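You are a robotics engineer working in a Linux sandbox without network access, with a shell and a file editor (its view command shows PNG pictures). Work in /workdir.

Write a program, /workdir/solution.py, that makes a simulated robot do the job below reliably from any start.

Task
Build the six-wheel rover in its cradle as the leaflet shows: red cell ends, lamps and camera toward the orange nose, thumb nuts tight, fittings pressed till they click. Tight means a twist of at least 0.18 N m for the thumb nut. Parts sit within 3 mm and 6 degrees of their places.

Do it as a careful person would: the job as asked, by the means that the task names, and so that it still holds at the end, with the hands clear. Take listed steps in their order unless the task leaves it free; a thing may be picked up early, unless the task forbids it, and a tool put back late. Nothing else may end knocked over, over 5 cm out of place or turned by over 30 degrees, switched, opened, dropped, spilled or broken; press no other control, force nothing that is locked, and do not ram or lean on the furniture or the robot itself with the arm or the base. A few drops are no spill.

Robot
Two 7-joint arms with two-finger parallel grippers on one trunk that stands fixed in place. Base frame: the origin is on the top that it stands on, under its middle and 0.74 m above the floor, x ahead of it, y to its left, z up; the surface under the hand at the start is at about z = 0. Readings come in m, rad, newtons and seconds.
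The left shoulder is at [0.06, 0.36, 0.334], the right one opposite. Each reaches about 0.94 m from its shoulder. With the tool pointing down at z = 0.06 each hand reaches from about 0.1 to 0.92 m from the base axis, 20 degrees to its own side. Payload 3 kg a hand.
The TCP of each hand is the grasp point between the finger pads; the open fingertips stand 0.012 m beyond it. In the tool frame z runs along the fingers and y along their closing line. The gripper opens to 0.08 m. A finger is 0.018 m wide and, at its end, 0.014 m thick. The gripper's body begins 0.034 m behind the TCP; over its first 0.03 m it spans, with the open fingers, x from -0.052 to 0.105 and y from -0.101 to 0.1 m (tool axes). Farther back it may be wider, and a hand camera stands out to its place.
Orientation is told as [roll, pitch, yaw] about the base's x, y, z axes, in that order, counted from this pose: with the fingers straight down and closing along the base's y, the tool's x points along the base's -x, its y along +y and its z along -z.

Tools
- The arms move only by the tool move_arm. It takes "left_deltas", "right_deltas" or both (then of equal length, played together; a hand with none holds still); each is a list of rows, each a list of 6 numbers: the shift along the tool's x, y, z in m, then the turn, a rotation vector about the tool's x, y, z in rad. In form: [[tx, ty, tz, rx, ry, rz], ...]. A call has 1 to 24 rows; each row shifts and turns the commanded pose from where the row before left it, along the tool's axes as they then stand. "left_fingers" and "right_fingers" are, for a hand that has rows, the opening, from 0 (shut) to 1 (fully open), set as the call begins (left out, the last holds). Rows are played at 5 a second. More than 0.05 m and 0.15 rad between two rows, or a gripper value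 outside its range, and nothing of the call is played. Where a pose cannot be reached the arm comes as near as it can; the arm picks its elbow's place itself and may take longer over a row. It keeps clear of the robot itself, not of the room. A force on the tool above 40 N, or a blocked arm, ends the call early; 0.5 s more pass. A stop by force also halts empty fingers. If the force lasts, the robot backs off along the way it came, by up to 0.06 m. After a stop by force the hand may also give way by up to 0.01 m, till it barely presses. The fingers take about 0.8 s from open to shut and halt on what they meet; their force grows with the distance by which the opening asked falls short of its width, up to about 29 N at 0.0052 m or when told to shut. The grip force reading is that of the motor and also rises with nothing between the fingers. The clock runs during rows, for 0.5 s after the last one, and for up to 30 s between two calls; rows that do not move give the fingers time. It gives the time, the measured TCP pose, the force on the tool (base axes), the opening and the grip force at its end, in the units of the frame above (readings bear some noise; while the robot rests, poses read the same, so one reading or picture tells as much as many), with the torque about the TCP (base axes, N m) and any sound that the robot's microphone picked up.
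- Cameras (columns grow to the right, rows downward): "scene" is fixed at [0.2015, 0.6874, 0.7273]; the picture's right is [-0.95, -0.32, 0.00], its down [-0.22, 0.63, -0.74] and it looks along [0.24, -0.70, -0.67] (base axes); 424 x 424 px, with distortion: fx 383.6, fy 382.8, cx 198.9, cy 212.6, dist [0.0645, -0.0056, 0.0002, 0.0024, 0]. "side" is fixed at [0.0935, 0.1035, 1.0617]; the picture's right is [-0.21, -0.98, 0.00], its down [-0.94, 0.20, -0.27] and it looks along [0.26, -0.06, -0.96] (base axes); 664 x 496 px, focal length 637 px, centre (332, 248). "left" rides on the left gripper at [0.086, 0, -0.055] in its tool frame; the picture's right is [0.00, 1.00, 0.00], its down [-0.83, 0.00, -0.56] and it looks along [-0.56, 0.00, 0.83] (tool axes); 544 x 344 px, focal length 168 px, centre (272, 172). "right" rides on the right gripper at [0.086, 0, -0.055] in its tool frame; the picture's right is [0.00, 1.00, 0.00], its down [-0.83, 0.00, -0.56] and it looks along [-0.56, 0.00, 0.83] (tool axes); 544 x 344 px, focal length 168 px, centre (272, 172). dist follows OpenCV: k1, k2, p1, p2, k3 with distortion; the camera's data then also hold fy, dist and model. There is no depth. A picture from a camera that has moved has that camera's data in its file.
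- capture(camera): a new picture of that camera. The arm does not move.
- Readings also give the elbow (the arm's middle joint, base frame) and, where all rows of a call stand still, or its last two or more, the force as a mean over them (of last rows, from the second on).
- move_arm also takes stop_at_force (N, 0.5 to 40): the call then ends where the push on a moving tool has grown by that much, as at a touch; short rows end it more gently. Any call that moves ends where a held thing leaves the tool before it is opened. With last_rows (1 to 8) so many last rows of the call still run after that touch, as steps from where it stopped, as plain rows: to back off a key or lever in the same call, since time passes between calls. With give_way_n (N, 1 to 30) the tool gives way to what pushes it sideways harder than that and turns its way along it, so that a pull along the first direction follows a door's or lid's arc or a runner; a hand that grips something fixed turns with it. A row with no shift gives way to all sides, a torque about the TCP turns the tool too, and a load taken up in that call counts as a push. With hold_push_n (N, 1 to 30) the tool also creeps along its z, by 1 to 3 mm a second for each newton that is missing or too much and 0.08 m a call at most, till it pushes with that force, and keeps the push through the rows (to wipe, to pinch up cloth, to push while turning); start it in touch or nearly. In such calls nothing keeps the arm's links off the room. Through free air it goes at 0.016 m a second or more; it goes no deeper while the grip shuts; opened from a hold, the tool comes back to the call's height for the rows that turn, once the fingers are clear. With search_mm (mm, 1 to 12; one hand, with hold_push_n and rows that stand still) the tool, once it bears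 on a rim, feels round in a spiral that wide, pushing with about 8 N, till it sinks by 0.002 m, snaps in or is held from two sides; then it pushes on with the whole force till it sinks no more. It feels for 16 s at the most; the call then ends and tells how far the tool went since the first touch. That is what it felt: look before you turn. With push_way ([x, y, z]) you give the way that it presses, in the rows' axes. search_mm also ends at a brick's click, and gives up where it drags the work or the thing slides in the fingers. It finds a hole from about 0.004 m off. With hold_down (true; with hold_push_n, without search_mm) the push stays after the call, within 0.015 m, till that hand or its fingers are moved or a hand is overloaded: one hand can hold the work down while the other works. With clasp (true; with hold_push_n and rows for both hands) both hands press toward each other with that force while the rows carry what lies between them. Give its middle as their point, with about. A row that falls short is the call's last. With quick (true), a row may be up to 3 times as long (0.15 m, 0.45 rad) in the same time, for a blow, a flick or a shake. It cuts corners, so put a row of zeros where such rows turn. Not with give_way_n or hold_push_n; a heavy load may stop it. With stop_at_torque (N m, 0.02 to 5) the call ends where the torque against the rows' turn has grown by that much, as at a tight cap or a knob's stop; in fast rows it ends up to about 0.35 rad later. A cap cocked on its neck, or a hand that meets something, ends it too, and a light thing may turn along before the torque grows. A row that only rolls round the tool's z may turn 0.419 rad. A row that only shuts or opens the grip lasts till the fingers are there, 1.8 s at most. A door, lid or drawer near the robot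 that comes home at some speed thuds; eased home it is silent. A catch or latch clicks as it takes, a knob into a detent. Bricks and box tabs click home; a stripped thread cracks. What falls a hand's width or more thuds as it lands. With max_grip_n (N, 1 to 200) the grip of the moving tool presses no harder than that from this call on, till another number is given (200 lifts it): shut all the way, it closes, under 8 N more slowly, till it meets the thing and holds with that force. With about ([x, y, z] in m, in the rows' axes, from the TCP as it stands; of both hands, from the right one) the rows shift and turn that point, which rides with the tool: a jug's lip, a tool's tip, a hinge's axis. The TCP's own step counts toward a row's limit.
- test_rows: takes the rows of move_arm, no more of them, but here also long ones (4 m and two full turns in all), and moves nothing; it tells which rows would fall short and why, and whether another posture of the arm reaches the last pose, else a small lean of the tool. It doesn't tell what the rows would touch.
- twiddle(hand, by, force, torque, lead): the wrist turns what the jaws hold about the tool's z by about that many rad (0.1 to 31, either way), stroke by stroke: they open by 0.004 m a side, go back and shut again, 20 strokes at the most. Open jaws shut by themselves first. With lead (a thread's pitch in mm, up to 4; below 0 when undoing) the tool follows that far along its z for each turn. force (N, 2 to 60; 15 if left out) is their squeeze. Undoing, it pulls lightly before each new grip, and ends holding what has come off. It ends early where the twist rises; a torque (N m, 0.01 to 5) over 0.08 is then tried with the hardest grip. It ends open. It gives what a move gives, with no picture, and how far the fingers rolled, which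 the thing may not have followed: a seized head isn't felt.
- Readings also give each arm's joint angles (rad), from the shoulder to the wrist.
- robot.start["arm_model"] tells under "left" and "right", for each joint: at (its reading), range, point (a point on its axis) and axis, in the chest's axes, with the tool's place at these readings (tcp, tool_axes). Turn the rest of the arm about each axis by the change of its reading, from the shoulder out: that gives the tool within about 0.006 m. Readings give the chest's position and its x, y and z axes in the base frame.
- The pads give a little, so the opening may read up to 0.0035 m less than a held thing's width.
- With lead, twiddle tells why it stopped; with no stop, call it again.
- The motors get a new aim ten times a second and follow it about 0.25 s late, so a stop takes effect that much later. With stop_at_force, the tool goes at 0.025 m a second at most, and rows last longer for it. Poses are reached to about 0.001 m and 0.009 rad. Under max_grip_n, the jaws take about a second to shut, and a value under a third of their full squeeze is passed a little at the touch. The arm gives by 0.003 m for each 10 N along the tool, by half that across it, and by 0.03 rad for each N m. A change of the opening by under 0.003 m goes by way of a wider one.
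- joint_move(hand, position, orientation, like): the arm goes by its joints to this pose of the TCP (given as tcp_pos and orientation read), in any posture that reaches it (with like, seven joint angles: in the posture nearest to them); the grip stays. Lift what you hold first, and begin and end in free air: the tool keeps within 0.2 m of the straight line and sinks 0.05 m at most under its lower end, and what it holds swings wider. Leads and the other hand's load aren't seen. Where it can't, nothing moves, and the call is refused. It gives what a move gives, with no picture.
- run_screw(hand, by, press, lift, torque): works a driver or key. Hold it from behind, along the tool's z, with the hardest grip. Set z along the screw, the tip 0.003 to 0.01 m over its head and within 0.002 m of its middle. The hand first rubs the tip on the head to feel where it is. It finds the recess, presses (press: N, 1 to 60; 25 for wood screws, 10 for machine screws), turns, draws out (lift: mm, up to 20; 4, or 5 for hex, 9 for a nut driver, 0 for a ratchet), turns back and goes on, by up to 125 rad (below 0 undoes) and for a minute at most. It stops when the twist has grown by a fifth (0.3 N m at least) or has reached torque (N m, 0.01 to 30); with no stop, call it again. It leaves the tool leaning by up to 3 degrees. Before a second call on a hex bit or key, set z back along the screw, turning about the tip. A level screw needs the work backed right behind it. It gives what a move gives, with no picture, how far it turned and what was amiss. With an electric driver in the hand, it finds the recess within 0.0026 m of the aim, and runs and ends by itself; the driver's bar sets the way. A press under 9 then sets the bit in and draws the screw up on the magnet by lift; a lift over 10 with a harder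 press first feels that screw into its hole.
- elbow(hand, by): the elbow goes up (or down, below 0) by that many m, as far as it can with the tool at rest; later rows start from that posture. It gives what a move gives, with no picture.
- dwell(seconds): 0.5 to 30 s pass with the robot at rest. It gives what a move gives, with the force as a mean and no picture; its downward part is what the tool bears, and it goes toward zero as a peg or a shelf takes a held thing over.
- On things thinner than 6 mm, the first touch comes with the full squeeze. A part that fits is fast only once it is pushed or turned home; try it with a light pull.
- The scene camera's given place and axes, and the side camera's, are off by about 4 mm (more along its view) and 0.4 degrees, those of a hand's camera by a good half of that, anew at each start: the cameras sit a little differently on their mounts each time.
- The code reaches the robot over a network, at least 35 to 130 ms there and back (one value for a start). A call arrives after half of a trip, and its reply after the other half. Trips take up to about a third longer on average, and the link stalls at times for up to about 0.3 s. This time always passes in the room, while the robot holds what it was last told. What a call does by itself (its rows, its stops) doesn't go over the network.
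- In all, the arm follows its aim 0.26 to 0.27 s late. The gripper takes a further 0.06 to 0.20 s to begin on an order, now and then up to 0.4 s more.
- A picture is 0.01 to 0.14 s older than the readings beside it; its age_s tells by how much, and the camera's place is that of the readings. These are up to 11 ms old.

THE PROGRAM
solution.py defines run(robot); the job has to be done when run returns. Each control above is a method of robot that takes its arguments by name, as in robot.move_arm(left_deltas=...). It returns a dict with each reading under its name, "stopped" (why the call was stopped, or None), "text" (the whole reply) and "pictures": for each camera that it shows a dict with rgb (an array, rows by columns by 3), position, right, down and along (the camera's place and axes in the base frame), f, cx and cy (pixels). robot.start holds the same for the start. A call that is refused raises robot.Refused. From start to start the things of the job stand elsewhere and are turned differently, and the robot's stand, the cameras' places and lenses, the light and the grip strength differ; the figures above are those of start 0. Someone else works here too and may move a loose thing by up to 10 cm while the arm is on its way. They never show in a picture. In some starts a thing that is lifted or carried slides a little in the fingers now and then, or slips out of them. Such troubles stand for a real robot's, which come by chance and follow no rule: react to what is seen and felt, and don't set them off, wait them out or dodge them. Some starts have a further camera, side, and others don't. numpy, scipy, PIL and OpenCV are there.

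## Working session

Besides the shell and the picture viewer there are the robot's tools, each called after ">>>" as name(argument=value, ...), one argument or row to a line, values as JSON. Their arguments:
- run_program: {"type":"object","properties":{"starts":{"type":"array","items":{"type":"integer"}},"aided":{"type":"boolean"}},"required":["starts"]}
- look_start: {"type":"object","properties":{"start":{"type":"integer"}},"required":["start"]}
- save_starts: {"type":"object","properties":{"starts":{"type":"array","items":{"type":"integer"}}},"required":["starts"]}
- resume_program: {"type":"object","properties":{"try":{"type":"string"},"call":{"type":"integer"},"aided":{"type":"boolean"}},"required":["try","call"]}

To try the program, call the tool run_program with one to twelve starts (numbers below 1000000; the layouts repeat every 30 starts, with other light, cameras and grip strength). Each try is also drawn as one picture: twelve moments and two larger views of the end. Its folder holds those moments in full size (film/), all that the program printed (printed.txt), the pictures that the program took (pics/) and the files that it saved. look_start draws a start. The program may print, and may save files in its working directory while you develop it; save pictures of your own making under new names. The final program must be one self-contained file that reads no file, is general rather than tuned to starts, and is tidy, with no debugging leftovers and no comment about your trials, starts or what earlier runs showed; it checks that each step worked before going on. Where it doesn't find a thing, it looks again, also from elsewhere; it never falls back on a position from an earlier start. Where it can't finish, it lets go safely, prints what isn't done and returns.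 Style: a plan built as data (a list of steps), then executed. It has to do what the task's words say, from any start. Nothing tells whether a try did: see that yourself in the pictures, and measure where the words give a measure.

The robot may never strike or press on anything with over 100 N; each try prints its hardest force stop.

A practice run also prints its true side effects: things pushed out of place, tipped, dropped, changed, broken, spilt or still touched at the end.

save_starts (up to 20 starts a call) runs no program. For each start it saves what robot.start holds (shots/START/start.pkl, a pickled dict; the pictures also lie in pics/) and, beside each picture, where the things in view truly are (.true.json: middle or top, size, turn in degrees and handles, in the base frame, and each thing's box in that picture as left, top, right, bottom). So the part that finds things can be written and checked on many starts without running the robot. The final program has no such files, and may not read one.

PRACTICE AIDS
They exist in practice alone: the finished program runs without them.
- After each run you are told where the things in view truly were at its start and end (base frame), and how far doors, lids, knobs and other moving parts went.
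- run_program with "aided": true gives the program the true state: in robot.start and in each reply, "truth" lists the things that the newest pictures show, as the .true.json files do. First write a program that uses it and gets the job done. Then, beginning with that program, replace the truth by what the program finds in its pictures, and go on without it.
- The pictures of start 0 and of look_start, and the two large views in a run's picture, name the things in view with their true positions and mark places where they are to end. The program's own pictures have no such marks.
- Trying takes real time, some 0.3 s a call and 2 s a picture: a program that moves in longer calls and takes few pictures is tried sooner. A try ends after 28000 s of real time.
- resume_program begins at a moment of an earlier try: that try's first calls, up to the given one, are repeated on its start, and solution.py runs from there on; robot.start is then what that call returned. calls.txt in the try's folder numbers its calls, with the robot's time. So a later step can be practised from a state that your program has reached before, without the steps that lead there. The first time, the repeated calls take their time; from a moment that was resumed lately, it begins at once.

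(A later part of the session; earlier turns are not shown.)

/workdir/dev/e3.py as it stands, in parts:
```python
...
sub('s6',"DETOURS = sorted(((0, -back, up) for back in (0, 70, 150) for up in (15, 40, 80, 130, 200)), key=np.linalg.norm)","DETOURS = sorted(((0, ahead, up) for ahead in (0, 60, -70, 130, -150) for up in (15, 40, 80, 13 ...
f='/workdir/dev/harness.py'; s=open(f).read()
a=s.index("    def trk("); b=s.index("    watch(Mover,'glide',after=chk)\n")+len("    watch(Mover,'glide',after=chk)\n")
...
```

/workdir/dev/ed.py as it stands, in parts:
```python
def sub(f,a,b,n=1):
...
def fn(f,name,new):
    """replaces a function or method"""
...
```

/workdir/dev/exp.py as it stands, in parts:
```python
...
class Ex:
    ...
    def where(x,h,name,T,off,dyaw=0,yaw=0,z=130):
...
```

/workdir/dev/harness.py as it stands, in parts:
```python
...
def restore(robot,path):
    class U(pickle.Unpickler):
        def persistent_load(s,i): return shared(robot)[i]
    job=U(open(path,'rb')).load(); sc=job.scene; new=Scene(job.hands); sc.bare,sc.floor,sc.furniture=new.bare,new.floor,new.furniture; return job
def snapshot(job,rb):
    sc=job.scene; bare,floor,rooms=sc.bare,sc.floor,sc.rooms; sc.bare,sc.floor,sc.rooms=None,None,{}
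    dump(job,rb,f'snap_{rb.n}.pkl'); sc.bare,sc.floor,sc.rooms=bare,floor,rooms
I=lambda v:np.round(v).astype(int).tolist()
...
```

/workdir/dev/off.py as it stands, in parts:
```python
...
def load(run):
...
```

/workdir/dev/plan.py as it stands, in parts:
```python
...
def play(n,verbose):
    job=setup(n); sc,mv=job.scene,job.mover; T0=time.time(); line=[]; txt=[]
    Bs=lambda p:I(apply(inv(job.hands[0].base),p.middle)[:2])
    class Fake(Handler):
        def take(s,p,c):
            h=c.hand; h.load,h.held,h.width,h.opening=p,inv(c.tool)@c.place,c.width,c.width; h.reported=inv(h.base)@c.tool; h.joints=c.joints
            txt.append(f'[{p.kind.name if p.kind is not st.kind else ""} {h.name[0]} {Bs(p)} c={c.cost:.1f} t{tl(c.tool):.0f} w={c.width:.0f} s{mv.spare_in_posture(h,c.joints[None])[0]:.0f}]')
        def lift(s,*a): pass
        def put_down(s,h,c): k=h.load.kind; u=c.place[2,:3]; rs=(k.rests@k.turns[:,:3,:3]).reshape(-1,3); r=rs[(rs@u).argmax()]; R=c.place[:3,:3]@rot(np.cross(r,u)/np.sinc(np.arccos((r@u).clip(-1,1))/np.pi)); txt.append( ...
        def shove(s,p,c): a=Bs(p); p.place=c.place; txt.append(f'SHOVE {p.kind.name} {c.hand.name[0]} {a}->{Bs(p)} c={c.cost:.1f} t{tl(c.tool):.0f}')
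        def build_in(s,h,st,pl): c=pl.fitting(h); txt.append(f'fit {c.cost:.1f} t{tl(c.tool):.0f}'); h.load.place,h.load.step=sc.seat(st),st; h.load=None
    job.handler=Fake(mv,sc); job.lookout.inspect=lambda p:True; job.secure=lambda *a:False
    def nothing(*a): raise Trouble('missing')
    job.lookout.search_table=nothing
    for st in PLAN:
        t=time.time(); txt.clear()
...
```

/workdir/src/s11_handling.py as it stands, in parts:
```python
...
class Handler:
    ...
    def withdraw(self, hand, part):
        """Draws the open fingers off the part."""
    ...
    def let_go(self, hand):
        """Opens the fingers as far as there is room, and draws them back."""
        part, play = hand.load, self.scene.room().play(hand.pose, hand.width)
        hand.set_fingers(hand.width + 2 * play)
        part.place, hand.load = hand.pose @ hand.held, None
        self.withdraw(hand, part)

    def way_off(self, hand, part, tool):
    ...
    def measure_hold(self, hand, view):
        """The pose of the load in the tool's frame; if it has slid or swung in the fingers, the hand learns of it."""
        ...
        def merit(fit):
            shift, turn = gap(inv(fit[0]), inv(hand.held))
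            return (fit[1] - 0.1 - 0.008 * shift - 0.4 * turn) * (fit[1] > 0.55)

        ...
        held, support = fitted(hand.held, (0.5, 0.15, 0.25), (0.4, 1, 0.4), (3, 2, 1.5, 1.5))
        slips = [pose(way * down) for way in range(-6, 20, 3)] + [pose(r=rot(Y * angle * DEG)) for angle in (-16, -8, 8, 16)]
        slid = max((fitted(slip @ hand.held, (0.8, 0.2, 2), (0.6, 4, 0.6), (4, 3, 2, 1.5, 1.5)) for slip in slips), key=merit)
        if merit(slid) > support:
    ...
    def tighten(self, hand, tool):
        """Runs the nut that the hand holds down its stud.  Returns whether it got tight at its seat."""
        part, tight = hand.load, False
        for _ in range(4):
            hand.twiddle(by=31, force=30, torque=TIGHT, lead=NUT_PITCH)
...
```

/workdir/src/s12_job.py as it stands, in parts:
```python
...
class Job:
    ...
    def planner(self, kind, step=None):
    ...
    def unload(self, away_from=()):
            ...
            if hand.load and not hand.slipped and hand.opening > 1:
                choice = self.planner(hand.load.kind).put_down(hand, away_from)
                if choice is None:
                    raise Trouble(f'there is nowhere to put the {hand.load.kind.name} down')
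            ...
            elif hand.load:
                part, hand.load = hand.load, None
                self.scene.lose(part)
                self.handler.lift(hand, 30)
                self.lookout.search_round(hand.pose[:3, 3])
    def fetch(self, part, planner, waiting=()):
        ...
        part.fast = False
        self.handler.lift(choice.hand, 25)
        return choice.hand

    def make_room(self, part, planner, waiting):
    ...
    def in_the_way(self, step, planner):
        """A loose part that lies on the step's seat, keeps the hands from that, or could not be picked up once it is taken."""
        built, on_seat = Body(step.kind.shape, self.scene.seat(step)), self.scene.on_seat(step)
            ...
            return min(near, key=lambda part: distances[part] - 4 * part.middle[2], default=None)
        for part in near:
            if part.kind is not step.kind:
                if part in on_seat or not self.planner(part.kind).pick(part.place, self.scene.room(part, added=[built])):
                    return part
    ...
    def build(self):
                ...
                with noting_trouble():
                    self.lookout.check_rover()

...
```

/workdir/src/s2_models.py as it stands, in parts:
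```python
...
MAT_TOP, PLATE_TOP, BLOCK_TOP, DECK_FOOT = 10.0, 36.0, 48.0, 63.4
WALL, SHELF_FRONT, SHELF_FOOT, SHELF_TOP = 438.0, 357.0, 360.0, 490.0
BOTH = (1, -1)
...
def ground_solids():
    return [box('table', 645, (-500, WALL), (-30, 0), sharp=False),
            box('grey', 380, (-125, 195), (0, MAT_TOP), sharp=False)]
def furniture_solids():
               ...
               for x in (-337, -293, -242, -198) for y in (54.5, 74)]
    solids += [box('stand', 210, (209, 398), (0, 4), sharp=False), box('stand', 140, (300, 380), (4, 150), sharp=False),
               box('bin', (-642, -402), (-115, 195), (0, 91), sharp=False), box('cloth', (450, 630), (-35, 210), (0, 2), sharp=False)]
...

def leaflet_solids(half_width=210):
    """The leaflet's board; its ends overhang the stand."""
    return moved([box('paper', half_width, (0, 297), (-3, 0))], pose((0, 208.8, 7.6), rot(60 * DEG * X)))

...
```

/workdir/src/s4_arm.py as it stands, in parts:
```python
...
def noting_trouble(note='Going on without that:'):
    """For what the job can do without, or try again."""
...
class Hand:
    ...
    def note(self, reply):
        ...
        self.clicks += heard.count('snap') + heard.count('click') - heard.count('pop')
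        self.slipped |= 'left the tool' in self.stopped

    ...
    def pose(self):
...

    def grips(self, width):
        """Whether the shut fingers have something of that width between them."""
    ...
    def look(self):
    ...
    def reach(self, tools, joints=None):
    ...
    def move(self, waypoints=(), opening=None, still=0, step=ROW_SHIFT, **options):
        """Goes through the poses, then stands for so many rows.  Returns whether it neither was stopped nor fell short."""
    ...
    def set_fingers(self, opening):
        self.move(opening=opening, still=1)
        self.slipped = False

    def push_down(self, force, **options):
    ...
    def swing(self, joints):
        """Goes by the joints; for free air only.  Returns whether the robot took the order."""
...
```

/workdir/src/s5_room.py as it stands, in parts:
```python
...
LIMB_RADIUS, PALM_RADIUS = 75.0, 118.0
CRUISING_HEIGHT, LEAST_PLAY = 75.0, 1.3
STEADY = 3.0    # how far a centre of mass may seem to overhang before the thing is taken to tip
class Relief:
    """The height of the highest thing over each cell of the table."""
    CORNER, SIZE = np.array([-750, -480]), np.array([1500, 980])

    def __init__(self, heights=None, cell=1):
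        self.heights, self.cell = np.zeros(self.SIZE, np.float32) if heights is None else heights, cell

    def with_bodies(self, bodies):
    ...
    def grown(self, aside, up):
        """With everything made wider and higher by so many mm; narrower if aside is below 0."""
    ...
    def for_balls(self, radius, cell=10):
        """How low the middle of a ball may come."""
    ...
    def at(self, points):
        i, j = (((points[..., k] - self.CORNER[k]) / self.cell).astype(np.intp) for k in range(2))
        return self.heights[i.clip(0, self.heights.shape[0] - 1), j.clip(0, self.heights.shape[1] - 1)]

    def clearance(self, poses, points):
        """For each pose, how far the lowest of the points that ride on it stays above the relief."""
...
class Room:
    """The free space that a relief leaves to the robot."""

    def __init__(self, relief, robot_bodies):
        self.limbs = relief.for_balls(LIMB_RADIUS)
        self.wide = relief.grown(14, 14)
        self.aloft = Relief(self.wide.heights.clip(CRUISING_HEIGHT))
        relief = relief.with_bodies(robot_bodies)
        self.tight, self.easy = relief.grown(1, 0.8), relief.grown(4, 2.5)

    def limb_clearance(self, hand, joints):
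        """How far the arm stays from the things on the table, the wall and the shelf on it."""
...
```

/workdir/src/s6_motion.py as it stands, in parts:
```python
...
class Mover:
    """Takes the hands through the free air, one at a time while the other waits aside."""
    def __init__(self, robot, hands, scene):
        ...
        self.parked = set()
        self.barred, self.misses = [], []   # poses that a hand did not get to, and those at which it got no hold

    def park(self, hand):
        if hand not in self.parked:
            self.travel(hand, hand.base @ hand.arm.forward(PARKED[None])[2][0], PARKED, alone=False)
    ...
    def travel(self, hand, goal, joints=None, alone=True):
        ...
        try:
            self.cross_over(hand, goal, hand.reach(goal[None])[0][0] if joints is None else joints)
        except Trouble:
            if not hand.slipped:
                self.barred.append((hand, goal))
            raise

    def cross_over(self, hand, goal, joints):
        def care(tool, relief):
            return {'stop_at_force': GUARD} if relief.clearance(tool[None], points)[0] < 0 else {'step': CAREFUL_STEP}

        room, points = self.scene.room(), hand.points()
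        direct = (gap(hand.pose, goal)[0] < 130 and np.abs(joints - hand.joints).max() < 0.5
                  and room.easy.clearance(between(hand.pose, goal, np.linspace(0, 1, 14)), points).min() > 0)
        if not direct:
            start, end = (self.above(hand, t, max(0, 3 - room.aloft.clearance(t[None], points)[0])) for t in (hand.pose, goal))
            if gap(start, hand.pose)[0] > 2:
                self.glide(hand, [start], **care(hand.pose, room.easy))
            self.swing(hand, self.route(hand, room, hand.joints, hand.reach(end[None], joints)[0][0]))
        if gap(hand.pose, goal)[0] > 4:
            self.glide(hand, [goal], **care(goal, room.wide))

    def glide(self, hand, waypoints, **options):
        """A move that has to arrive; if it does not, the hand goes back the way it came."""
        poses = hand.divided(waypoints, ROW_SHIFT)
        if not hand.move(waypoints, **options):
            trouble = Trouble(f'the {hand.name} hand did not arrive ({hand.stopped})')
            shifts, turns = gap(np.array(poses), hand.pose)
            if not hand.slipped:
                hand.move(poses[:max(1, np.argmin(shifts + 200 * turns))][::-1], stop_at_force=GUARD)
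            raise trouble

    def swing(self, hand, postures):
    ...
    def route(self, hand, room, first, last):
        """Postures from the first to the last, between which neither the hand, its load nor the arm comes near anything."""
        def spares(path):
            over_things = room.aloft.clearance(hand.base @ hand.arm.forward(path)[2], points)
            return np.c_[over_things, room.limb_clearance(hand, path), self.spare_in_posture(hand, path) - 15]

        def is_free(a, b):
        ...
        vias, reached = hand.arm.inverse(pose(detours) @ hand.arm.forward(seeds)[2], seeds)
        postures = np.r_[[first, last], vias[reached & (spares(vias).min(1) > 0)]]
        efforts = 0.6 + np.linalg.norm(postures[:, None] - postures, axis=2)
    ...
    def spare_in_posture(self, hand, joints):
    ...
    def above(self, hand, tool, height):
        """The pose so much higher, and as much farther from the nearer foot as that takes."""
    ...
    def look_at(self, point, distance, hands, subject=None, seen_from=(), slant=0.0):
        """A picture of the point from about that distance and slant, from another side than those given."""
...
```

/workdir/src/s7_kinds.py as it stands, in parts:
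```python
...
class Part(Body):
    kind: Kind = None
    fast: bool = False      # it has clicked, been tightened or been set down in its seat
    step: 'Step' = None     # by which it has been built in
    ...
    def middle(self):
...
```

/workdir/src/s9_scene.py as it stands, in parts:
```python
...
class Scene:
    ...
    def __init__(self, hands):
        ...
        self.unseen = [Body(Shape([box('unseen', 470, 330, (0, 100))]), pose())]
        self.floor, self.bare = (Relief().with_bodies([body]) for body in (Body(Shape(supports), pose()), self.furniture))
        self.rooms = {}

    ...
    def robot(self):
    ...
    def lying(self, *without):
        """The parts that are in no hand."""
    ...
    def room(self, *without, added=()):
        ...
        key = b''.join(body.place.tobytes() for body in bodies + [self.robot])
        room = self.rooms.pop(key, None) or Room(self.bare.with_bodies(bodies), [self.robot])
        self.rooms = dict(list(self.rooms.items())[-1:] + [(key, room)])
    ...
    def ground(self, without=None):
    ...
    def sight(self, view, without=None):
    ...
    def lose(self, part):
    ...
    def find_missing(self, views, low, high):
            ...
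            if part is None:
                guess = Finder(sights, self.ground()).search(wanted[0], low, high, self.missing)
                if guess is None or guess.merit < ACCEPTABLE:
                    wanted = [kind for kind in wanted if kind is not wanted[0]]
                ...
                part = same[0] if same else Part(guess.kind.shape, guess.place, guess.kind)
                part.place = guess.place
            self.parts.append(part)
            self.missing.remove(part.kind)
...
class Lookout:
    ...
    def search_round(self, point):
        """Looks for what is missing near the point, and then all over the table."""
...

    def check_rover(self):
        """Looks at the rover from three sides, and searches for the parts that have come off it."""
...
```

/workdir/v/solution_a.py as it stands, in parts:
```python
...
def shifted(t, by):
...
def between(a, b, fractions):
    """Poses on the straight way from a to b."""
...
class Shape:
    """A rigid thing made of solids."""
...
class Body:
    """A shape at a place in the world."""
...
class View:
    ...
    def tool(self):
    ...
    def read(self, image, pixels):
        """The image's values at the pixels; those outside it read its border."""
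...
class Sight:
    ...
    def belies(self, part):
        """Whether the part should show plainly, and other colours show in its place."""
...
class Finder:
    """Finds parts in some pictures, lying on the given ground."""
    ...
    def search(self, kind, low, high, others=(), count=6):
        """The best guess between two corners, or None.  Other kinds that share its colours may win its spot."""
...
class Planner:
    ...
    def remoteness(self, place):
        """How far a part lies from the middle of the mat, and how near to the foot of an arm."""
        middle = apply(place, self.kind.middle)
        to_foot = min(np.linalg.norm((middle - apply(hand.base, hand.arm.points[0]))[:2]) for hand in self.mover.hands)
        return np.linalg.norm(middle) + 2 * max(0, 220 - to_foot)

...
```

View /workdir/v/a.png

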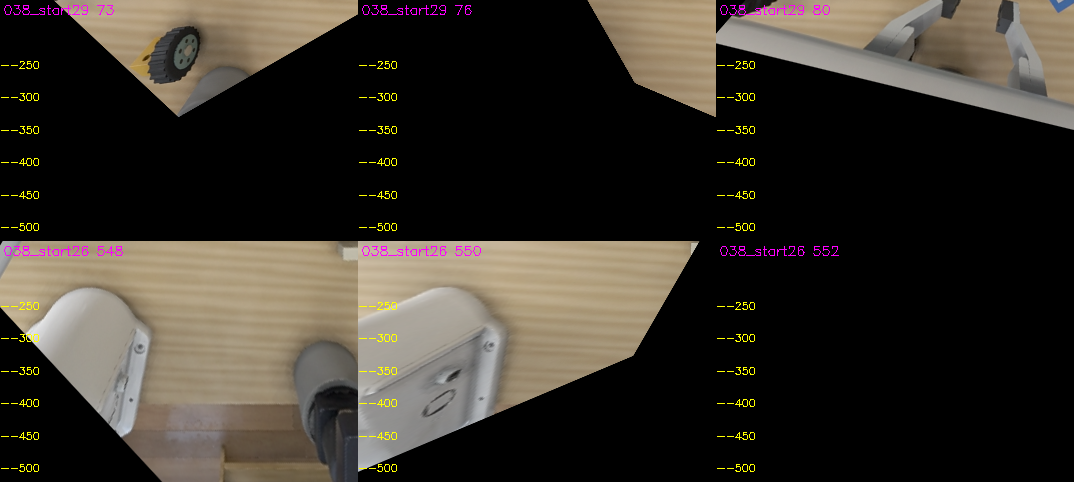

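```bash
cd /workdir && cp -r src v/src_038 && cat dev/ed.py && cat > dev/e8.py <<'E'
from ed import *
sub('s2',"box('table', 645, (-500, WALL)","box('table', 645, (-400, WALL)")
# slipped flag
sub('s4',"""    def grips(self, width):""",'''    def release(self):
        """Returns the part that the hand no longer holds, at the place where it last was."""
        part, self.load, self.slipped = self.load, None, False
        part.place = self.pose @ self.held
        return part

    def grips(self, width):''')
sub('s4',"self.slipped |= 'left the tool' in self.stopped","self.slipped |= self.load is not None and 'left the tool' in self.stopped")
sub('s4',"""        self.move(opening=opening, still=1)
        self.slipped = False
""","""        self.move(opening=opening, still=1)
""")
sub('s11',"""        part, play = hand.load, self.scene.room().play(hand.pose, hand.width)
        hand.set_fingers(hand.width + 2 * play)
        part.place, hand.load = hand.pose @ hand.held, None
        self.withdraw(hand, part)""","""        hand.set_fingers(hand.width + 2 * self.scene.room().play(hand.pose, hand.width))
        self.withdraw(hand, hand.release())""")
sub('s11',"""        part, tight = hand.load, False
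""","""        tight = False
""")
sub('s11',"""        part.place, hand.load = hand.pose @ hand.held, None
        self.withdraw(hand, part)
        return tight""","""        self.withdraw(hand, hand.release())
        return tight""")
sub('s12',"""                part, hand.load = hand.load, None
                self.scene.lose(part)
""","""                self.scene.lose(hand.release())
""")
# rivals
sub('s9',"""                guess = Finder(sights, self.ground()).search(wanted[0], low, high, self.missing)
""","""                finder = Finder(sights, self.ground())
                guess = finder.search(wanted[0], low, high, self.missing)
                if guess and guess.kind is not wanted[0]:
                    guess = max(guess, finder.search(guess.kind, low, high) or guess, key=lambda g: g.merit)
""")
sub('s9',"""                part.place = guess.place
            self.parts.append(part)""","""                part.place, part.merit = guess.place, guess.merit
            self.parts.append(part)""")
sub('s9',"""                    part.place = guess.place
                if guess.merit > CONV""","""                    part.place, part.merit = guess.place, guess.merit
                if guess.merit > CONV""")
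sub('s7',"""    fast: bool = False  ""","""    merit: float = 0.0      # how well the pictures bore it out
    fast: bool = False  """)
fn('s9','check_rover','''    def take_stock(self):
        """Looks at the rover from three sides, and searches for the parts that have come off it or were never plainly seen."""
        views = []
        for _ in range(3):
            with noting_trouble():
                views.append(self.mover.look_at(70 * Z, 260, self.hands, seen_from=[v.eye for v in views], slant=40))
        sights = [self.scene.sight(view) for view in views]
        for part in self.scene.lying():
            if sum(sight.belies(part) for sight in sights) > 1 if part.step else part.merit < CONVINCING:
                self.scene.lose(part)
        if self.scene.missing:
            self.search_round(np.zeros(3))
''')
sub('s12',"self.lookout.check_rover()","self.lookout.take_stock()")
# under the built part
sub('s12',"""        for part in near:
            if part.kind is not step.kind:
                if part in on_seat or not self.planner""","""        shadow = Relief().with_bodies([built]).grown(2, 0)
        for part in near:
            if part.kind is not step.kind:
                covered = part in on_seat or shadow.clearance(part.place[None], part.kind.cloud)[0] < -10
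                if covered or not self.planner""")
sub('s12','''"""A loose part that lies on the step's seat, keeps''','''"""A loose part that lies on or under the step's seat, keeps''')
# hold
sub('s12',"""        self.handler.lift(choice.hand, 25)
        return choice.hand""","""        self.handler.lift(choice.hand, 25)
        self.handler.measure_hold(choice.hand, choice.hand.look())
        return choice.hand""")
sub('s12',"""                choice = self.planner(hand.load.kind).put_down(hand, away_from)
""","""                self.handler.measure_hold(hand, hand.look())
                choice = self.planner(hand.load.kind).put_down(hand, away_from)
""")
sub('s11',"return (fit[1] - 0.1 - 0.008 * shift - 0.4 * turn) * (fit[1] > 0.55)","return (fit[1] - 0.1 - min(0.008 * shift + 0.4 * turn, 0.22)) * (fit[1] > 0.55)")
sub('s11',"""        slips = [pose(way * down) for way in range(-6, 20, 3)] + [pose(r=rot(Y * angle * DEG)) for angle in (-16, -8, 8, 16)]
""","""        swings = [pose(r=rot(Y * side * angle * DEG)) for side in BOTH for angle in range(8, 17 if support > 0.55 else 97, 8)]
        slips = [pose(way * down) for way in range(-6, 20, 3)] + swings
""")
# relief with an overhang
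sub('s5','''    """The height of the highest thing over each cell of the table."""
    CORNER, SIZE = np.array([-750, -480]), np.array([1500, 980])

    def __init__(self, heights=None, cell=1):
        self.heights, self.cell = np.zeros(self.SIZE, np.float32) if heights is None else heights, cell
''','''    """The height of the highest thing over each cell of the table, and if that is a roof, of the highest beneath it."""
    CORNER, SIZE = np.array([-750, -480]), np.array([1500, 980])

    def __init__(self, heights=None, cell=1, beneath=None):
        self.heights, self.cell, self.beneath = np.zeros(self.SIZE, np.float32) if heights is None else heights, cell, beneath

    def under(self, roof):
        return Relief(np.maximum(self.heights, roof.heights), beneath=self.heights)
''')
sub('s5','''        i, j = (((points[..., k] - self.CORNER[k]) / self.cell).astype(np.intp) for k in range(2))
        return self.heights[i.clip(0, self.heights.shape[0] - 1), j.clip(0, self.heights.shape[1] - 1)]
''','''        i, j = (((points[..., k] - self.CORNER[k]) / self.cell).astype(np.intp).clip(0, self.heights.shape[k] - 1) for k in range(2))
        heights = self.heights[i, j]
        return heights if self.beneath is None else np.where(points[..., 2] < heights - HEADROOM, self.beneath[i, j], heights)
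''')
sub('s5',"CRUISING_HEIGHT, LEAST_PLAY = 75.0, 1.3","CRUISING_HEIGHT, HEADROOM, LEAST_PLAY = 75.0, 55.0, 1.3")
sub('s5','''    """The free space that a relief leaves to the robot."""

    def __init__(self, relief, robot_bodies):
        self.limbs = relief.for_balls(LIMB_RADIUS)
        self.wide = relief.grown(14, 14)
        self.aloft = Relief(self.wide.heights.clip(CRUISING_HEIGHT))
        relief = relief.with_bodies(robot_bodies)
        self.tight, self.easy = relief.grown(1, 0.8), relief.grown(4, 2.5)
''','''    """The free space that a relief, and a roof over part of it, leave to the robot."""

    def __init__(self, relief, roof, robot_bodies):
        self.limbs = relief.under(roof).for_balls(LIMB_RADIUS)
        self.wide, self.roof = relief.under(roof).grown(14, 14), roof.grown(4, 0)
        self.aloft = Relief(self.wide.heights.clip(CRUISING_HEIGHT))
        relief = relief.with_bodies(robot_bodies)
        self.tight, self.easy = (relief.grown(*margins).under(roof.grown(*margins)) for margins in ((1, 0.8), (4, 2.5)))
''')
sub('s9',"""        self.floor, self.bare = (Relief().with_bodies([body]) for body in (Body(Shape(supports), pose()), self.furniture))
""","""        self.floor, self.roof = (Relief().with_bodies([Body(Shape(solids), pose())]) for solids in (supports, leaflet_solids()))
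""")
sub('s9',"Room(self.bare.with_bodies(bodies), [self.robot])","Room(self.floor.with_bodies(bodies), self.roof, [self.robot])")
fn('s6','cross_over','''    def cross_over(self, hand, goal, joints):
        def care(tool, relief):
            near = hand.load or relief.clearance(tool[None], points)[0] < 0
            return {'stop_at_force': GUARD} if near else {'step': CAREFUL_STEP}

        room, points = self.scene.room(), hand.points()
        direct = (gap(hand.pose, goal)[0] < 130 and np.abs(joints - hand.joints).max() < 0.5
                  and room.easy.clearance(between(hand.pose, goal, np.linspace(0, 1, 14)), points).min() > 0)
        way_down = [goal]
        if not direct:
            way_up, (*way_down, end) = self.way_up(hand, room, hand.pose), [goal, *self.way_up(hand, room, goal)]
            if gap(way_up[-1], hand.pose)[0] > 2:
                self.glide(hand, way_up, **care(hand.pose, room.easy))
            self.swing(hand, self.route(hand, room, hand.joints, hand.reach(end[None], joints)[0][0]))
        if gap(hand.pose, goal)[0] > 4:
            self.glide(hand, way_down[::-1], **care(goal, room.wide))

    def way_up(self, hand, room, tool):
        """The poses that lead from this one into the free air: out from under the leaflet, if need be, and then up."""
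        points = hand.points()
        asides = shifted(tool, np.outer(np.arange(0, 121, 10), np.sign(tool[0, 3]) * X))
        steps = np.argmax(room.roof.clearance(asides, points) > -HEADROOM / 2)
        top = self.above(hand, asides[steps], max(0, 3 - room.aloft.clearance(asides[steps][None], points)[0]))
        return [asides[steps], top] if steps else [top]
''')
sub('s6',"""        self.barred, self.misses = [], []   # poses that a hand did not get to, and those at which it got no hold
""","""        self.barred, self.misses = [], []   # poses that a hand did not get to, and those at which it got no hold
        self.dead_ends = {hand: [] for hand in hands}       # postures in which an arm got no farther
        self.last_way = {hand: [PARKED] for hand in hands}
""")
sub('s6',"""            if not hand.slipped:
                hand.move(poses[""","""            if not hand.slipped:
                self.dead_ends[hand] += [hand.joints] * ('out of reach' in hand.stopped)
                hand.move(poses[""")
sub('s6',"""            return np.c_[over_things, room.limb_clearance(hand, path), self.spare_in_posture(hand, path) - 15]
""","""            to_dead_ends = [100 * np.linalg.norm(path - joints, axis=1) - 45 for joints in self.dead_ends[hand]]
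            return np.array([over_things, room.limb_clearance(hand, path), self.spare_in_posture(hand, path) - 15, *to_dead_ends]).T
""")
sub('s6',"postures = np.r_[[first, last], vias[reached & (spares(vias).min(1) > 0)]]","postures = np.r_[[first, last, PARKED], self.last_way[hand], vias[reached & (spares(vias).min(1) > 0)]]")
sub('s6',"""            self.swing(hand, self.route(hand, room, hand.joints, hand.reach(end[None], joints)[0][0]))
""","""            self.last_way[hand] = self.route(hand, room, hand.joints, hand.reach(end[None], joints)[0][0])
            self.swing(hand, self.last_way[hand])
""")
sub('s10','''        """How far a part lies from the middle of the mat, and how near to the foot of an arm."""''','''        """How far a part lies from the middle of the mat, and how near to the foot of an arm or to the leaflet."""''')
sub('s10',"""        return np.linalg.norm(middle) + 2 * max(0, 220 - to_foot)""","""        to_leaflet = np.hypot(max(0, abs(middle[0]) - LEAFLET_HALF_WIDTH), max(0, LEAFLET_FOOT - middle[1]))
        return np.linalg.norm(middle) + 2 * max(0, 220 - to_foot) + 2 * max(0, 90 - to_leaflet)""")
sub('s2',"WALL, SHELF_FRONT","LEAFLET_HALF_WIDTH, LEAFLET_FOOT = 210.0, 208.8\nWALL, SHELF_FRONT")
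sub('s2',"def leaflet_solids(half_width=210):","def leaflet_solids(half_width=LEAFLET_HALF_WIDTH):")
sub('s2',"pose((0, 208.8, 7.6)","pose((0, LEAFLET_FOOT, 7.6)")
sub('s2',"box('stand', 210, (209, 398)","box('stand', LEAFLET_HALF_WIDTH, (LEAFLET_FOOT, 398)")
E
cd dev && python e8.py && cd .. && python - <<'E'
import re
s=open('/workdir/dev/harness.py').read()
s=s.replace("sc.bare,sc.floor,sc.furniture=new.bare,new.floor,new.furniture; return job","sc.roof,sc.floor,sc.furniture=new.roof,new.floor,new.furniture\n    mv=job.mover\n    for k,v in vars(Mover(robot,job.hands,sc)).items(): vars(mv).setdefault(k,v)\n    for p in sc.parts: vars(p).setdefault('merit',1.0)\n    return job")
s=s.replace("sc=job.scene; bare,floor,rooms=sc.bare,sc.floor,sc.rooms; sc.bare,sc.floor,sc.rooms=None,None,{}","sc=job.scene; bare,floor,rooms=sc.roof,sc.floor,sc.rooms; sc.roof,sc.floor,sc.rooms=None,None,{}")
s=s.replace("sc.bare,sc.floor,sc.rooms=bare,floor,rooms","sc.roof,sc.floor,sc.rooms=bare,floor,rooms")
open('/workdir/dev/harness.py','w').write(s)
s=open('/workdir/dev/plan.py').read()
s=s.replace("        def lift(s,*a): pass\n","        def lift(s,*a): pass\n        def measure_hold(s,*a): pass\n").replace("    job.handler=Fake(mv,sc);","    for h in job.hands: h.look=lambda:None\n    job.handler=Fake(mv,sc);")
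open('/workdir/dev/plan.py','w').write(s)
E
grep -n "bare" src/*.py; time python dev/plan.py v 21 2>&1 | head -8
```

```text
def sub(f,a,b,n=1):
    f='/workdir/src/'+[x for x in __import__('os').listdir('/workdir/src') if x.startswith(f+'_') and x.endswith('.py')][0]
    s=open(f).read(); assert s.count(a)==n,(f,a,s.count(a)); open(f,'w').write(s.replace(a,b))
def fn(f,name,new):
    """replaces a function or method"""
    import re
    f='/workdir/src/'+[x for x in __import__('os').listdir('/workdir/src') if x.startswith(f+'_') and x.endswith('.py')][0]
    s=open(f).read(); m=list(re.finditer(r'^( *)def '+name+r'\(',s,re.M)); assert len(m)==1,(name,len(m)); m=m[0]
    e=re.compile(r'\n\n+(?= {0,%d}\S)|\n*\Z'%len(m.group(1))).search(s,m.end())
    open(f,'w').write(s[:m.start()]+new.strip('\n')+s[e.start():] if new.strip() else s[:m.start()].rstrip('\n')+s[e.start():])
 21 cell 3s [ l [611, 287] c=1.9 t20 w=18 s182] fit 0.4 t20
 21 cell 2s [ l [457, 425] c=2.6 t34 w=64 s147]  put [590, 362] t0 [ l [590, 362] c=0.2 t0 w=18 s177] fit 0.1 t0
 21 blue wheel 2s [mast l [499, -130] c=0.2 t0 w=11 s182]  put [143, -55] t0 [ l [414, -234] c=0.6 t9 w=18 s161] fit 0.4 t0
 21 blue wheel 1s [ l [243, -142] c=0.6 t9 w=18 s86] fit 0.3 t0
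 21 blue wheel 0s [ l [249, 28] c=0.3 t10 w=34 s111] fit 0.1 t0
 21 yellow wheel 1s [bumper l [281, -60] c=0.4 t1 w=56 s123]  put [137, -166] t0 [ r [313, 253] c=0.6 t1 w=18 s51] fit 0.3 t0
 21 yellow wheel 0s [ r [245, 176] c=0.6 t10 w=18 s78] fit 0.4 t0
 21 yellow wheel 0s [ r [444, 297] c=0.3 t9 w=34 s162] fit 0.1 t0
real	0m18.667s
user	0m20.552s
sys	0m0.164s
```

```bash
cd /workdir && cp dev/stub.py solution.py && cat solution.py && (nohup python dev/plan.py q > v/plans_a.txt 2>&1 &)
```

```text
import sys; sys.path.insert(0,'/workdir/dev')
from harness import make
run=make()
```

>>> run_program(
  starts=[21,29,25,27,28,26],
)

```text
start 21: the program ran to its end; ended at 1791 s after 883 calls; force stops 2, the hardest at 40 N; side effects: pressed on parts ledge with the arm or base; picture: runs/040_start21/film.png
truly, at the start (base frame, m): rover deck middle [0.495, 0.05, 0.036], turned -90.0 degrees; sample canister middle [0.296, -0.36, 0.017], turned -26.0 degrees; green cell middle [0.612, 0.288, 0.009], turned 46.0 degrees; green cell middle [0.458, 0.423, 0.019], turned 9.0 degrees; yellow wheel unit middle [0.313, 0.253, 0.039], turned -90.0 degrees; yellow wheel unit middle [0.444, 0.297, 0.039], turned 82.0 degrees; yellow wheel unit middle [0.245, 0.176, 0.039], turned 8.0 degrees; blue wheel unit middle [0.25, 0.028, 0.039], turned 47.0 degrees; blue wheel unit middle [0.243, -0.142, 0.039], turned -166.0 degrees; blue wheel unit middle [0.414, -0.234, 0.039], turned 50.0 degrees; headlamp bar middle [0.403, -0.159, 0.019], turned -86.0 degrees; rear bumper middle [0.281, -0.06, 0.018], turned 179.0 degrees; thumb nut middle [0.215, 0.29, 0.009], turned -169.0 degrees; thumb nut middle [0.491, 0.215, 0.017], turned -66.0 degrees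; camera mast middle [0.5, -0.13, 0.055], turned -90.0 degrees; rover camera middle [0.275, -0.243, 0.021], turned -119.0 degrees
truly, at the end (base frame, m): rover deck middle [0.35, 0.05, 0.079], turned -90.0 degrees; sample canister middle [0.324, -0.011, 0.083], turned -46.0 degrees; green cell middle [0.35, 0.09, 0.049], turned -90.0 degrees; green cell middle [0.35, 0.01, 0.049], turned -90.0 degrees; yellow wheel unit middle [0.303, -0.02, 0.048], turned -90.0 degrees; yellow wheel unit middle [0.303, 0.05, 0.048], turned -91.0 degrees; yellow wheel unit middle [0.302, 0.12, 0.048], turned -90.0 degrees; blue wheel unit middle [0.398, 0.05, 0.048], turned -90.0 degrees; blue wheel unit middle [0.397, 0.12, 0.048], turned -90.0 degrees; blue wheel unit middle [0.398, -0.02, 0.048], turned -89.0 degrees; headlamp bar middle [0.35, -0.078, 0.057], turned -90.0 degrees; rear bumper middle [0.35, 0.178, 0.056], turned -90.0 degrees; thumb nut middle [0.35, 0.146, 0.074], turned 29.0 degrees; thumb nut middle [0.35, -0.046, 0.074], turned -102.0 degrees; camera mast middle [0.378, -0.012, 0.112], turned -91.0 degrees; rover camera middle [0.378, -0.012, 0.16], turned -91.0 degrees
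done 19 troubles 14 t=1791 cpu 185 mem 409

start 29: the program ran to its end; ended at 1490 s after 755 calls; force stops 0; side effects: none; picture: runs/040_start29/film.png
truly, at the start (base frame, m): rover deck middle [0.445, -0.1, 0.036], turned -90.0 degrees; sample canister middle [0.21, -0.23, 0.027], turned 6.0 degrees; green cell middle [0.416, 0.198, 0.019], turned 2.0 degrees; green cell middle [0.206, -0.077, 0.019], turned -17.0 degrees; yellow wheel unit middle [0.189, 0.226, 0.039], turned -110.0 degrees; yellow wheel unit middle [0.318, 0.112, 0.033], turned 56.0 degrees; yellow wheel unit middle [0.09, 0.065, 0.029], turned -172.0 degrees; blue wheel unit middle [0.21, -0.41, 0.039], turned -112.0 degrees; blue wheel unit middle [0.298, -0.448, 0.039], turned -119.0 degrees; blue wheel unit middle [0.199, -0.159, 0.039], turned -148.0 degrees; headlamp bar middle [0.161, -0.277, 0.016], turned -71.0 degrees; rear bumper middle [0.526, 0.218, 0.008], turned 142.0 degrees; thumb nut middle [0.434, 0.056, 0.017], turned -176.0 degrees; thumb nut middle [0.43, 0.272, 0.017], turned 19.0 degrees; camera mast middle [0.45, -0.28, 0.055], turned -90.0 degrees; rover camera middle [0.399, -0.281, 0.021], turned -91.0 degrees
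truly, at the end (base frame, m): rover deck middle [0.3, -0.101, 0.079], turned -90.0 degrees; sample canister middle [0.272, -0.16, 0.083], turned 120.0 degrees; green cell middle [0.3, -0.06, 0.049], turned -90.0 degrees; green cell middle [0.3, -0.14, 0.049], turned -90.0 degrees; yellow wheel unit middle [0.252, -0.03, 0.048], turned -90.0 degrees; yellow wheel unit middle [0.252, -0.17, 0.048], turned -91.0 degrees; yellow wheel unit middle [0.252, -0.1, 0.048], turned -90.0 degrees; blue wheel unit middle [0.347, -0.1, 0.048], turned -89.0 degrees; blue wheel unit middle [0.347, -0.03, 0.048], turned -90.0 degrees; blue wheel unit middle [0.347, -0.17, 0.048], turned -90.0 degrees; headlamp bar middle [0.299, -0.228, 0.057], turned -91.0 degrees; rear bumper middle [0.3, 0.028, 0.056], turned 90.0 degrees; thumb nut middle [0.299, -0.196, 0.074], turned -147.0 degrees; thumb nut middle [0.3, -0.004, 0.074], turned -11.0 degrees; camera mast middle [0.328, -0.163, 0.112], turned -90.0 degrees; rover camera middle [0.328, -0.163, 0.16], turned -90.0 degrees
done 19 troubles 1 t=1490 cpu 101 mem 398

start 25: the program ran to its end; ended at 1393 s after 634 calls; force stops 2, the hardest at 43 N; side effects: none; picture: runs/040_start25/film.png
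truly, at the start (base frame, m): rover deck middle [0.495, -0.05, 0.036], turned -90.0 degrees; sample canister middle [0.537, -0.456, 0.017], turned 177.0 degrees; green cell middle [0.229, 0.318, 0.019], turned 16.0 degrees; green cell middle [0.246, 0.126, 0.019], turned -130.0 degrees; yellow wheel unit middle [0.609, 0.21, 0.025], turned -92.0 degrees; yellow wheel unit middle [0.233, 0.025, 0.039], turned 20.0 degrees; yellow wheel unit middle [0.376, 0.218, 0.033], turned 145.0 degrees; blue wheel unit middle [0.191, -0.205, 0.023], turned -105.0 degrees; blue wheel unit middle [0.224, -0.291, 0.039], turned -42.0 degrees; blue wheel unit middle [0.382, -0.275, 0.039], turned 15.0 degrees; headlamp bar middle [0.294, -0.454, 0.009], turned 83.0 degrees; rear bumper middle [0.236, 0.249, 0.018], turned -162.0 degrees; thumb nut middle [0.464, 0.239, 0.017], turned 139.0 degrees; thumb nut middle [0.554, 0.301, 0.009], turned 148.0 degrees; camera mast middle [0.5, -0.23, 0.055], turned -90.0 degrees; rover camera middle [0.419, -0.409, 0.021], turned 142.0 degrees
truly, at the end (base frame, m): rover deck middle [0.35, -0.049, 0.079], turned -90.0 degrees; sample canister middle [0.323, -0.109, 0.083], turned 160.0 degrees; green cell middle [0.35, -0.01, 0.049], turned -90.0 degrees; green cell middle [0.35, -0.09, 0.049], turned -90.0 degrees; yellow wheel unit middle [0.302, -0.05, 0.048], turned -90.0 degrees; yellow wheel unit middle [0.302, -0.12, 0.048], turned -91.0 degrees; yellow wheel unit middle [0.302, 0.02, 0.048], turned -90.0 degrees; blue wheel unit middle [0.397, 0.02, 0.048], turned -89.0 degrees; blue wheel unit middle [0.397, -0.05, 0.048], turned -90.0 degrees; blue wheel unit middle [0.397, -0.12, 0.048], turned -89.0 degrees; headlamp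 bar middle [0.35, -0.178, 0.057], turned -90.0 degrees; rear bumper middle [0.35, 0.078, 0.056], turned 88.0 degrees; thumb nut middle [0.35, -0.146, 0.074], turned 167.0 degrees; thumb nut middle [0.35, 0.046, 0.074], turned 128.0 degrees; camera mast middle [0.378, -0.111, 0.112], turned -90.0 degrees; rover camera middle [0.378, -0.111, 0.16], turned -90.0 degrees
done 19 troubles 3 t=1393 cpu 92 mem 377

start 27: the program ran to its end; ended at 5307 s after 2812 calls; force stops 2, the hardest at 41 N; side effects: none; picture: runs/040_start27/film.png
truly, at the start (base frame, m): rover deck middle [0.432, -0.11, 0.036], turned 82.0 degrees; sample canister middle [0.411, -0.355, 0.027], turned 73.0 degrees; green cell middle [0.424, 0.275, 0.019], turned -9.0 degrees; green cell middle [0.413, 0.141, 0.019], turned 120.0 degrees; yellow wheel unit middle [0.208, -0.092, 0.033], turned -90.0 degrees; yellow wheel unit middle [0.467, 0.197, 0.039], turned -85.0 degrees; yellow wheel unit middle [0.321, 0.241, 0.039], turned 41.0 degrees; blue wheel unit middle [0.519, -0.398, 0.025], turned -66.0 degrees; blue wheel unit middle [0.299, -0.522, 0.023], turned -60.0 degrees; blue wheel unit middle [0.218, -0.455, 0.039], turned -87.0 degrees; headlamp bar middle [0.211, -0.299, 0.019], turned 158.0 degrees; rear bumper middle [0.184, 0.059, 0.018], turned 35.0 degrees; thumb nut middle [0.201, 0.24, 0.017], turned -82.0 degrees; thumb nut middle [0.202, 0.182, 0.017], turned 110.0 degrees; camera mast middle [0.45, -0.28, 0.055], turned -90.0 degrees; rover camera middle [0.211, -0.198, 0.021], turned -86.0 degrees
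truly, at the end (base frame, m): rover deck middle [0.482, -0.52, 0.073], turned 86.0 degrees; sample canister middle [0.097, -0.171, 0.012], turned 11.0 degrees; green cell middle [0.479, -0.553, 0.036], turned 86.0 degrees; green cell middle [0.485, -0.475, 0.049], turned 86.0 degrees; yellow wheel unit middle [0.524, -0.586, 0.029], turned 86.0 degrees; yellow wheel unit middle [0.534, -0.449, 0.053], turned 84.0 degrees; yellow wheel unit middle [0.529, -0.517, 0.041], turned 85.0 degrees; blue wheel unit middle [0.439, -0.442, 0.054], turned 87.0 degrees; blue wheel unit middle [0.429, -0.579, 0.031], turned 86.0 degrees; blue wheel unit middle [0.434, -0.512, 0.044], turned 88.0 degrees; headlamp bar middle [0.491, -0.389, 0.072], turned 88.0 degrees; rear bumper middle [0.473, -0.641, 0.028], turned -94.0 degrees; thumb nut middle [0.424, -0.367, 0.017], turned -89.0 degrees; thumb nut middle [0.489, -0.424, 0.086], turned 69.0 degrees; camera mast middle [0.496, -0.28, 0.037], turned -90.0 degrees; rover camera middle [0.399, 0.211, 0.021], turned 0.0 degrees
done 11 troubles 34 t=5307 cpu 1361 mem 385 Giving up: step 2, cell at x = 40 mm does not succeed.

start 28: the program ran to its end; ended at 1629 s after 761 calls; force stops 1, the hardest at 40 N; side effects: none; picture: runs/040_start28/film.png
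truly, at the start (base frame, m): rover deck middle [0.479, 0.028, 0.036], turned 92.0 degrees; sample canister middle [0.387, -0.368, 0.017], turned -147.0 degrees; green cell middle [0.296, 0.253, 0.019], turned -101.0 degrees; green cell middle [0.407, 0.197, 0.019], turned 129.0 degrees; yellow wheel unit middle [0.197, 0.23, 0.023], turned 162.0 degrees; yellow wheel unit middle [0.251, 0.085, 0.039], turned -62.0 degrees; yellow wheel unit middle [0.313, 0.397, 0.039], turned -90.0 degrees; blue wheel unit middle [0.189, 0.028, 0.025], turned -119.0 degrees; blue wheel unit middle [0.37, -0.17, 0.039], turned -88.0 degrees; blue wheel unit middle [0.293, -0.332, 0.039], turned 41.0 degrees; headlamp bar middle [0.238, -0.219, 0.019], turned 1.0 degrees; rear bumper middle [0.226, 0.392, 0.018], turned 47.0 degrees; thumb nut middle [0.433, 0.303, 0.017], turned 18.0 degrees; thumb nut middle [0.523, 0.325, 0.017], turned -1.0 degrees; camera mast middle [0.5, -0.13, 0.055], turned -90.0 degrees; rover camera middle [0.485, -0.362, 0.011], turned -176.0 degrees
truly, at the end (base frame, m): rover deck middle [0.35, 0.05, 0.079], turned -90.0 degrees; sample canister middle [0.322, -0.01, 0.083], turned -144.0 degrees; green cell middle [0.35, 0.09, 0.049], turned -90.0 degrees; green cell middle [0.35, 0.01, 0.049], turned -90.0 degrees; yellow wheel unit middle [0.302, 0.05, 0.048], turned -90.0 degrees; yellow wheel unit middle [0.302, -0.019, 0.048], turned -90.0 degrees; yellow wheel unit middle [0.302, 0.121, 0.048], turned -90.0 degrees; blue wheel unit middle [0.397, 0.05, 0.048], turned -90.0 degrees; blue wheel unit middle [0.397, 0.12, 0.048], turned -90.0 degrees; blue wheel unit middle [0.397, -0.019, 0.048], turned -90.0 degrees; headlamp bar middle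 [0.35, -0.078, 0.057], turned -91.0 degrees; rear bumper middle [0.35, 0.178, 0.056], turned 90.0 degrees; thumb nut middle [0.35, -0.046, 0.074], turned -127.0 degrees; thumb nut middle [0.35, 0.146, 0.074], turned -58.0 degrees; camera mast middle [0.378, 0.0, 0.112], turned -89.0 degrees; rover camera middle [0.378, -0.013, 0.16], turned -88.0 degrees
done 19 troubles 3 t=1629 cpu 98 mem 356

start 26: the program ran to its end; ended at 2128 s after 1041 calls; force stops 0; side effects: none; picture: runs/040_start26/film.png
truly, at the start (base frame, m): rover deck middle [0.495, 0.05, 0.036], turned -90.0 degrees; sample canister middle [0.584, -0.319, 0.017], turned 117.0 degrees; green cell middle [0.415, 0.291, 0.019], turned -90.0 degrees; green cell middle [0.256, 0.327, 0.019], turned 66.0 degrees; yellow wheel unit middle [0.123, 0.065, 0.025], turned -26.0 degrees; yellow wheel unit middle [0.578, 0.359, 0.026], turned -130.0 degrees; yellow wheel unit middle [0.259, 0.212, 0.039], turned 2.0 degrees; blue wheel unit middle [0.161, -0.105, 0.025], turned -79.0 degrees; blue wheel unit middle [0.419, -0.144, 0.039], turned 108.0 degrees; blue wheel unit middle [0.487, -0.264, 0.039], turned 12.0 degrees; headlamp bar middle [0.277, 0.098, 0.019], turned -6.0 degrees; rear bumper middle [0.416, 0.154, 0.018], turned -20.0 degrees; thumb nut middle [0.406, 0.419, 0.017], turned -171.0 degrees; thumb nut middle [0.255, 0.396, 0.017], turned 164.0 degrees; camera mast middle [0.5, -0.13, 0.055], turned -90.0 degrees; rover camera middle [0.508, -0.358, 0.011], turned -167.0 degrees
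truly, at the end (base frame, m): rover deck middle [0.349, 0.05, 0.079], turned -90.0 degrees; sample canister middle [0.322, -0.009, 0.083], turned 70.0 degrees; green cell middle [0.35, 0.01, 0.049], turned -91.0 degrees; green cell middle [0.35, 0.09, 0.049], turned -91.0 degrees; yellow wheel unit middle [0.302, 0.051, 0.048], turned -90.0 degrees; yellow wheel unit middle [0.303, 0.121, 0.048], turned -91.0 degrees; yellow wheel unit middle [0.302, -0.019, 0.048], turned -91.0 degrees; blue wheel unit middle [0.397, 0.05, 0.048], turned -90.0 degrees; blue wheel unit middle [0.398, 0.12, 0.048], turned -93.0 degrees; blue wheel unit middle [0.397, -0.02, 0.048], turned -91.0 degrees; headlamp bar middle [0.349, -0.078, 0.057], turned -90.0 degrees; rear bumper middle [0.351, 0.178, 0.056], turned 90.0 degrees; thumb nut middle [0.351, 0.146, 0.074], turned -172.0 degrees; thumb nut middle [0.349, -0.046, 0.074], turned 124.0 degrees; camera mast middle [0.377, -0.012, 0.112], turned -91.0 degrees; rover camera middle [0.377, -0.012, 0.16], turned -91.0 degrees
done 19 troubles 33 t=2128 cpu 204 mem 420
```

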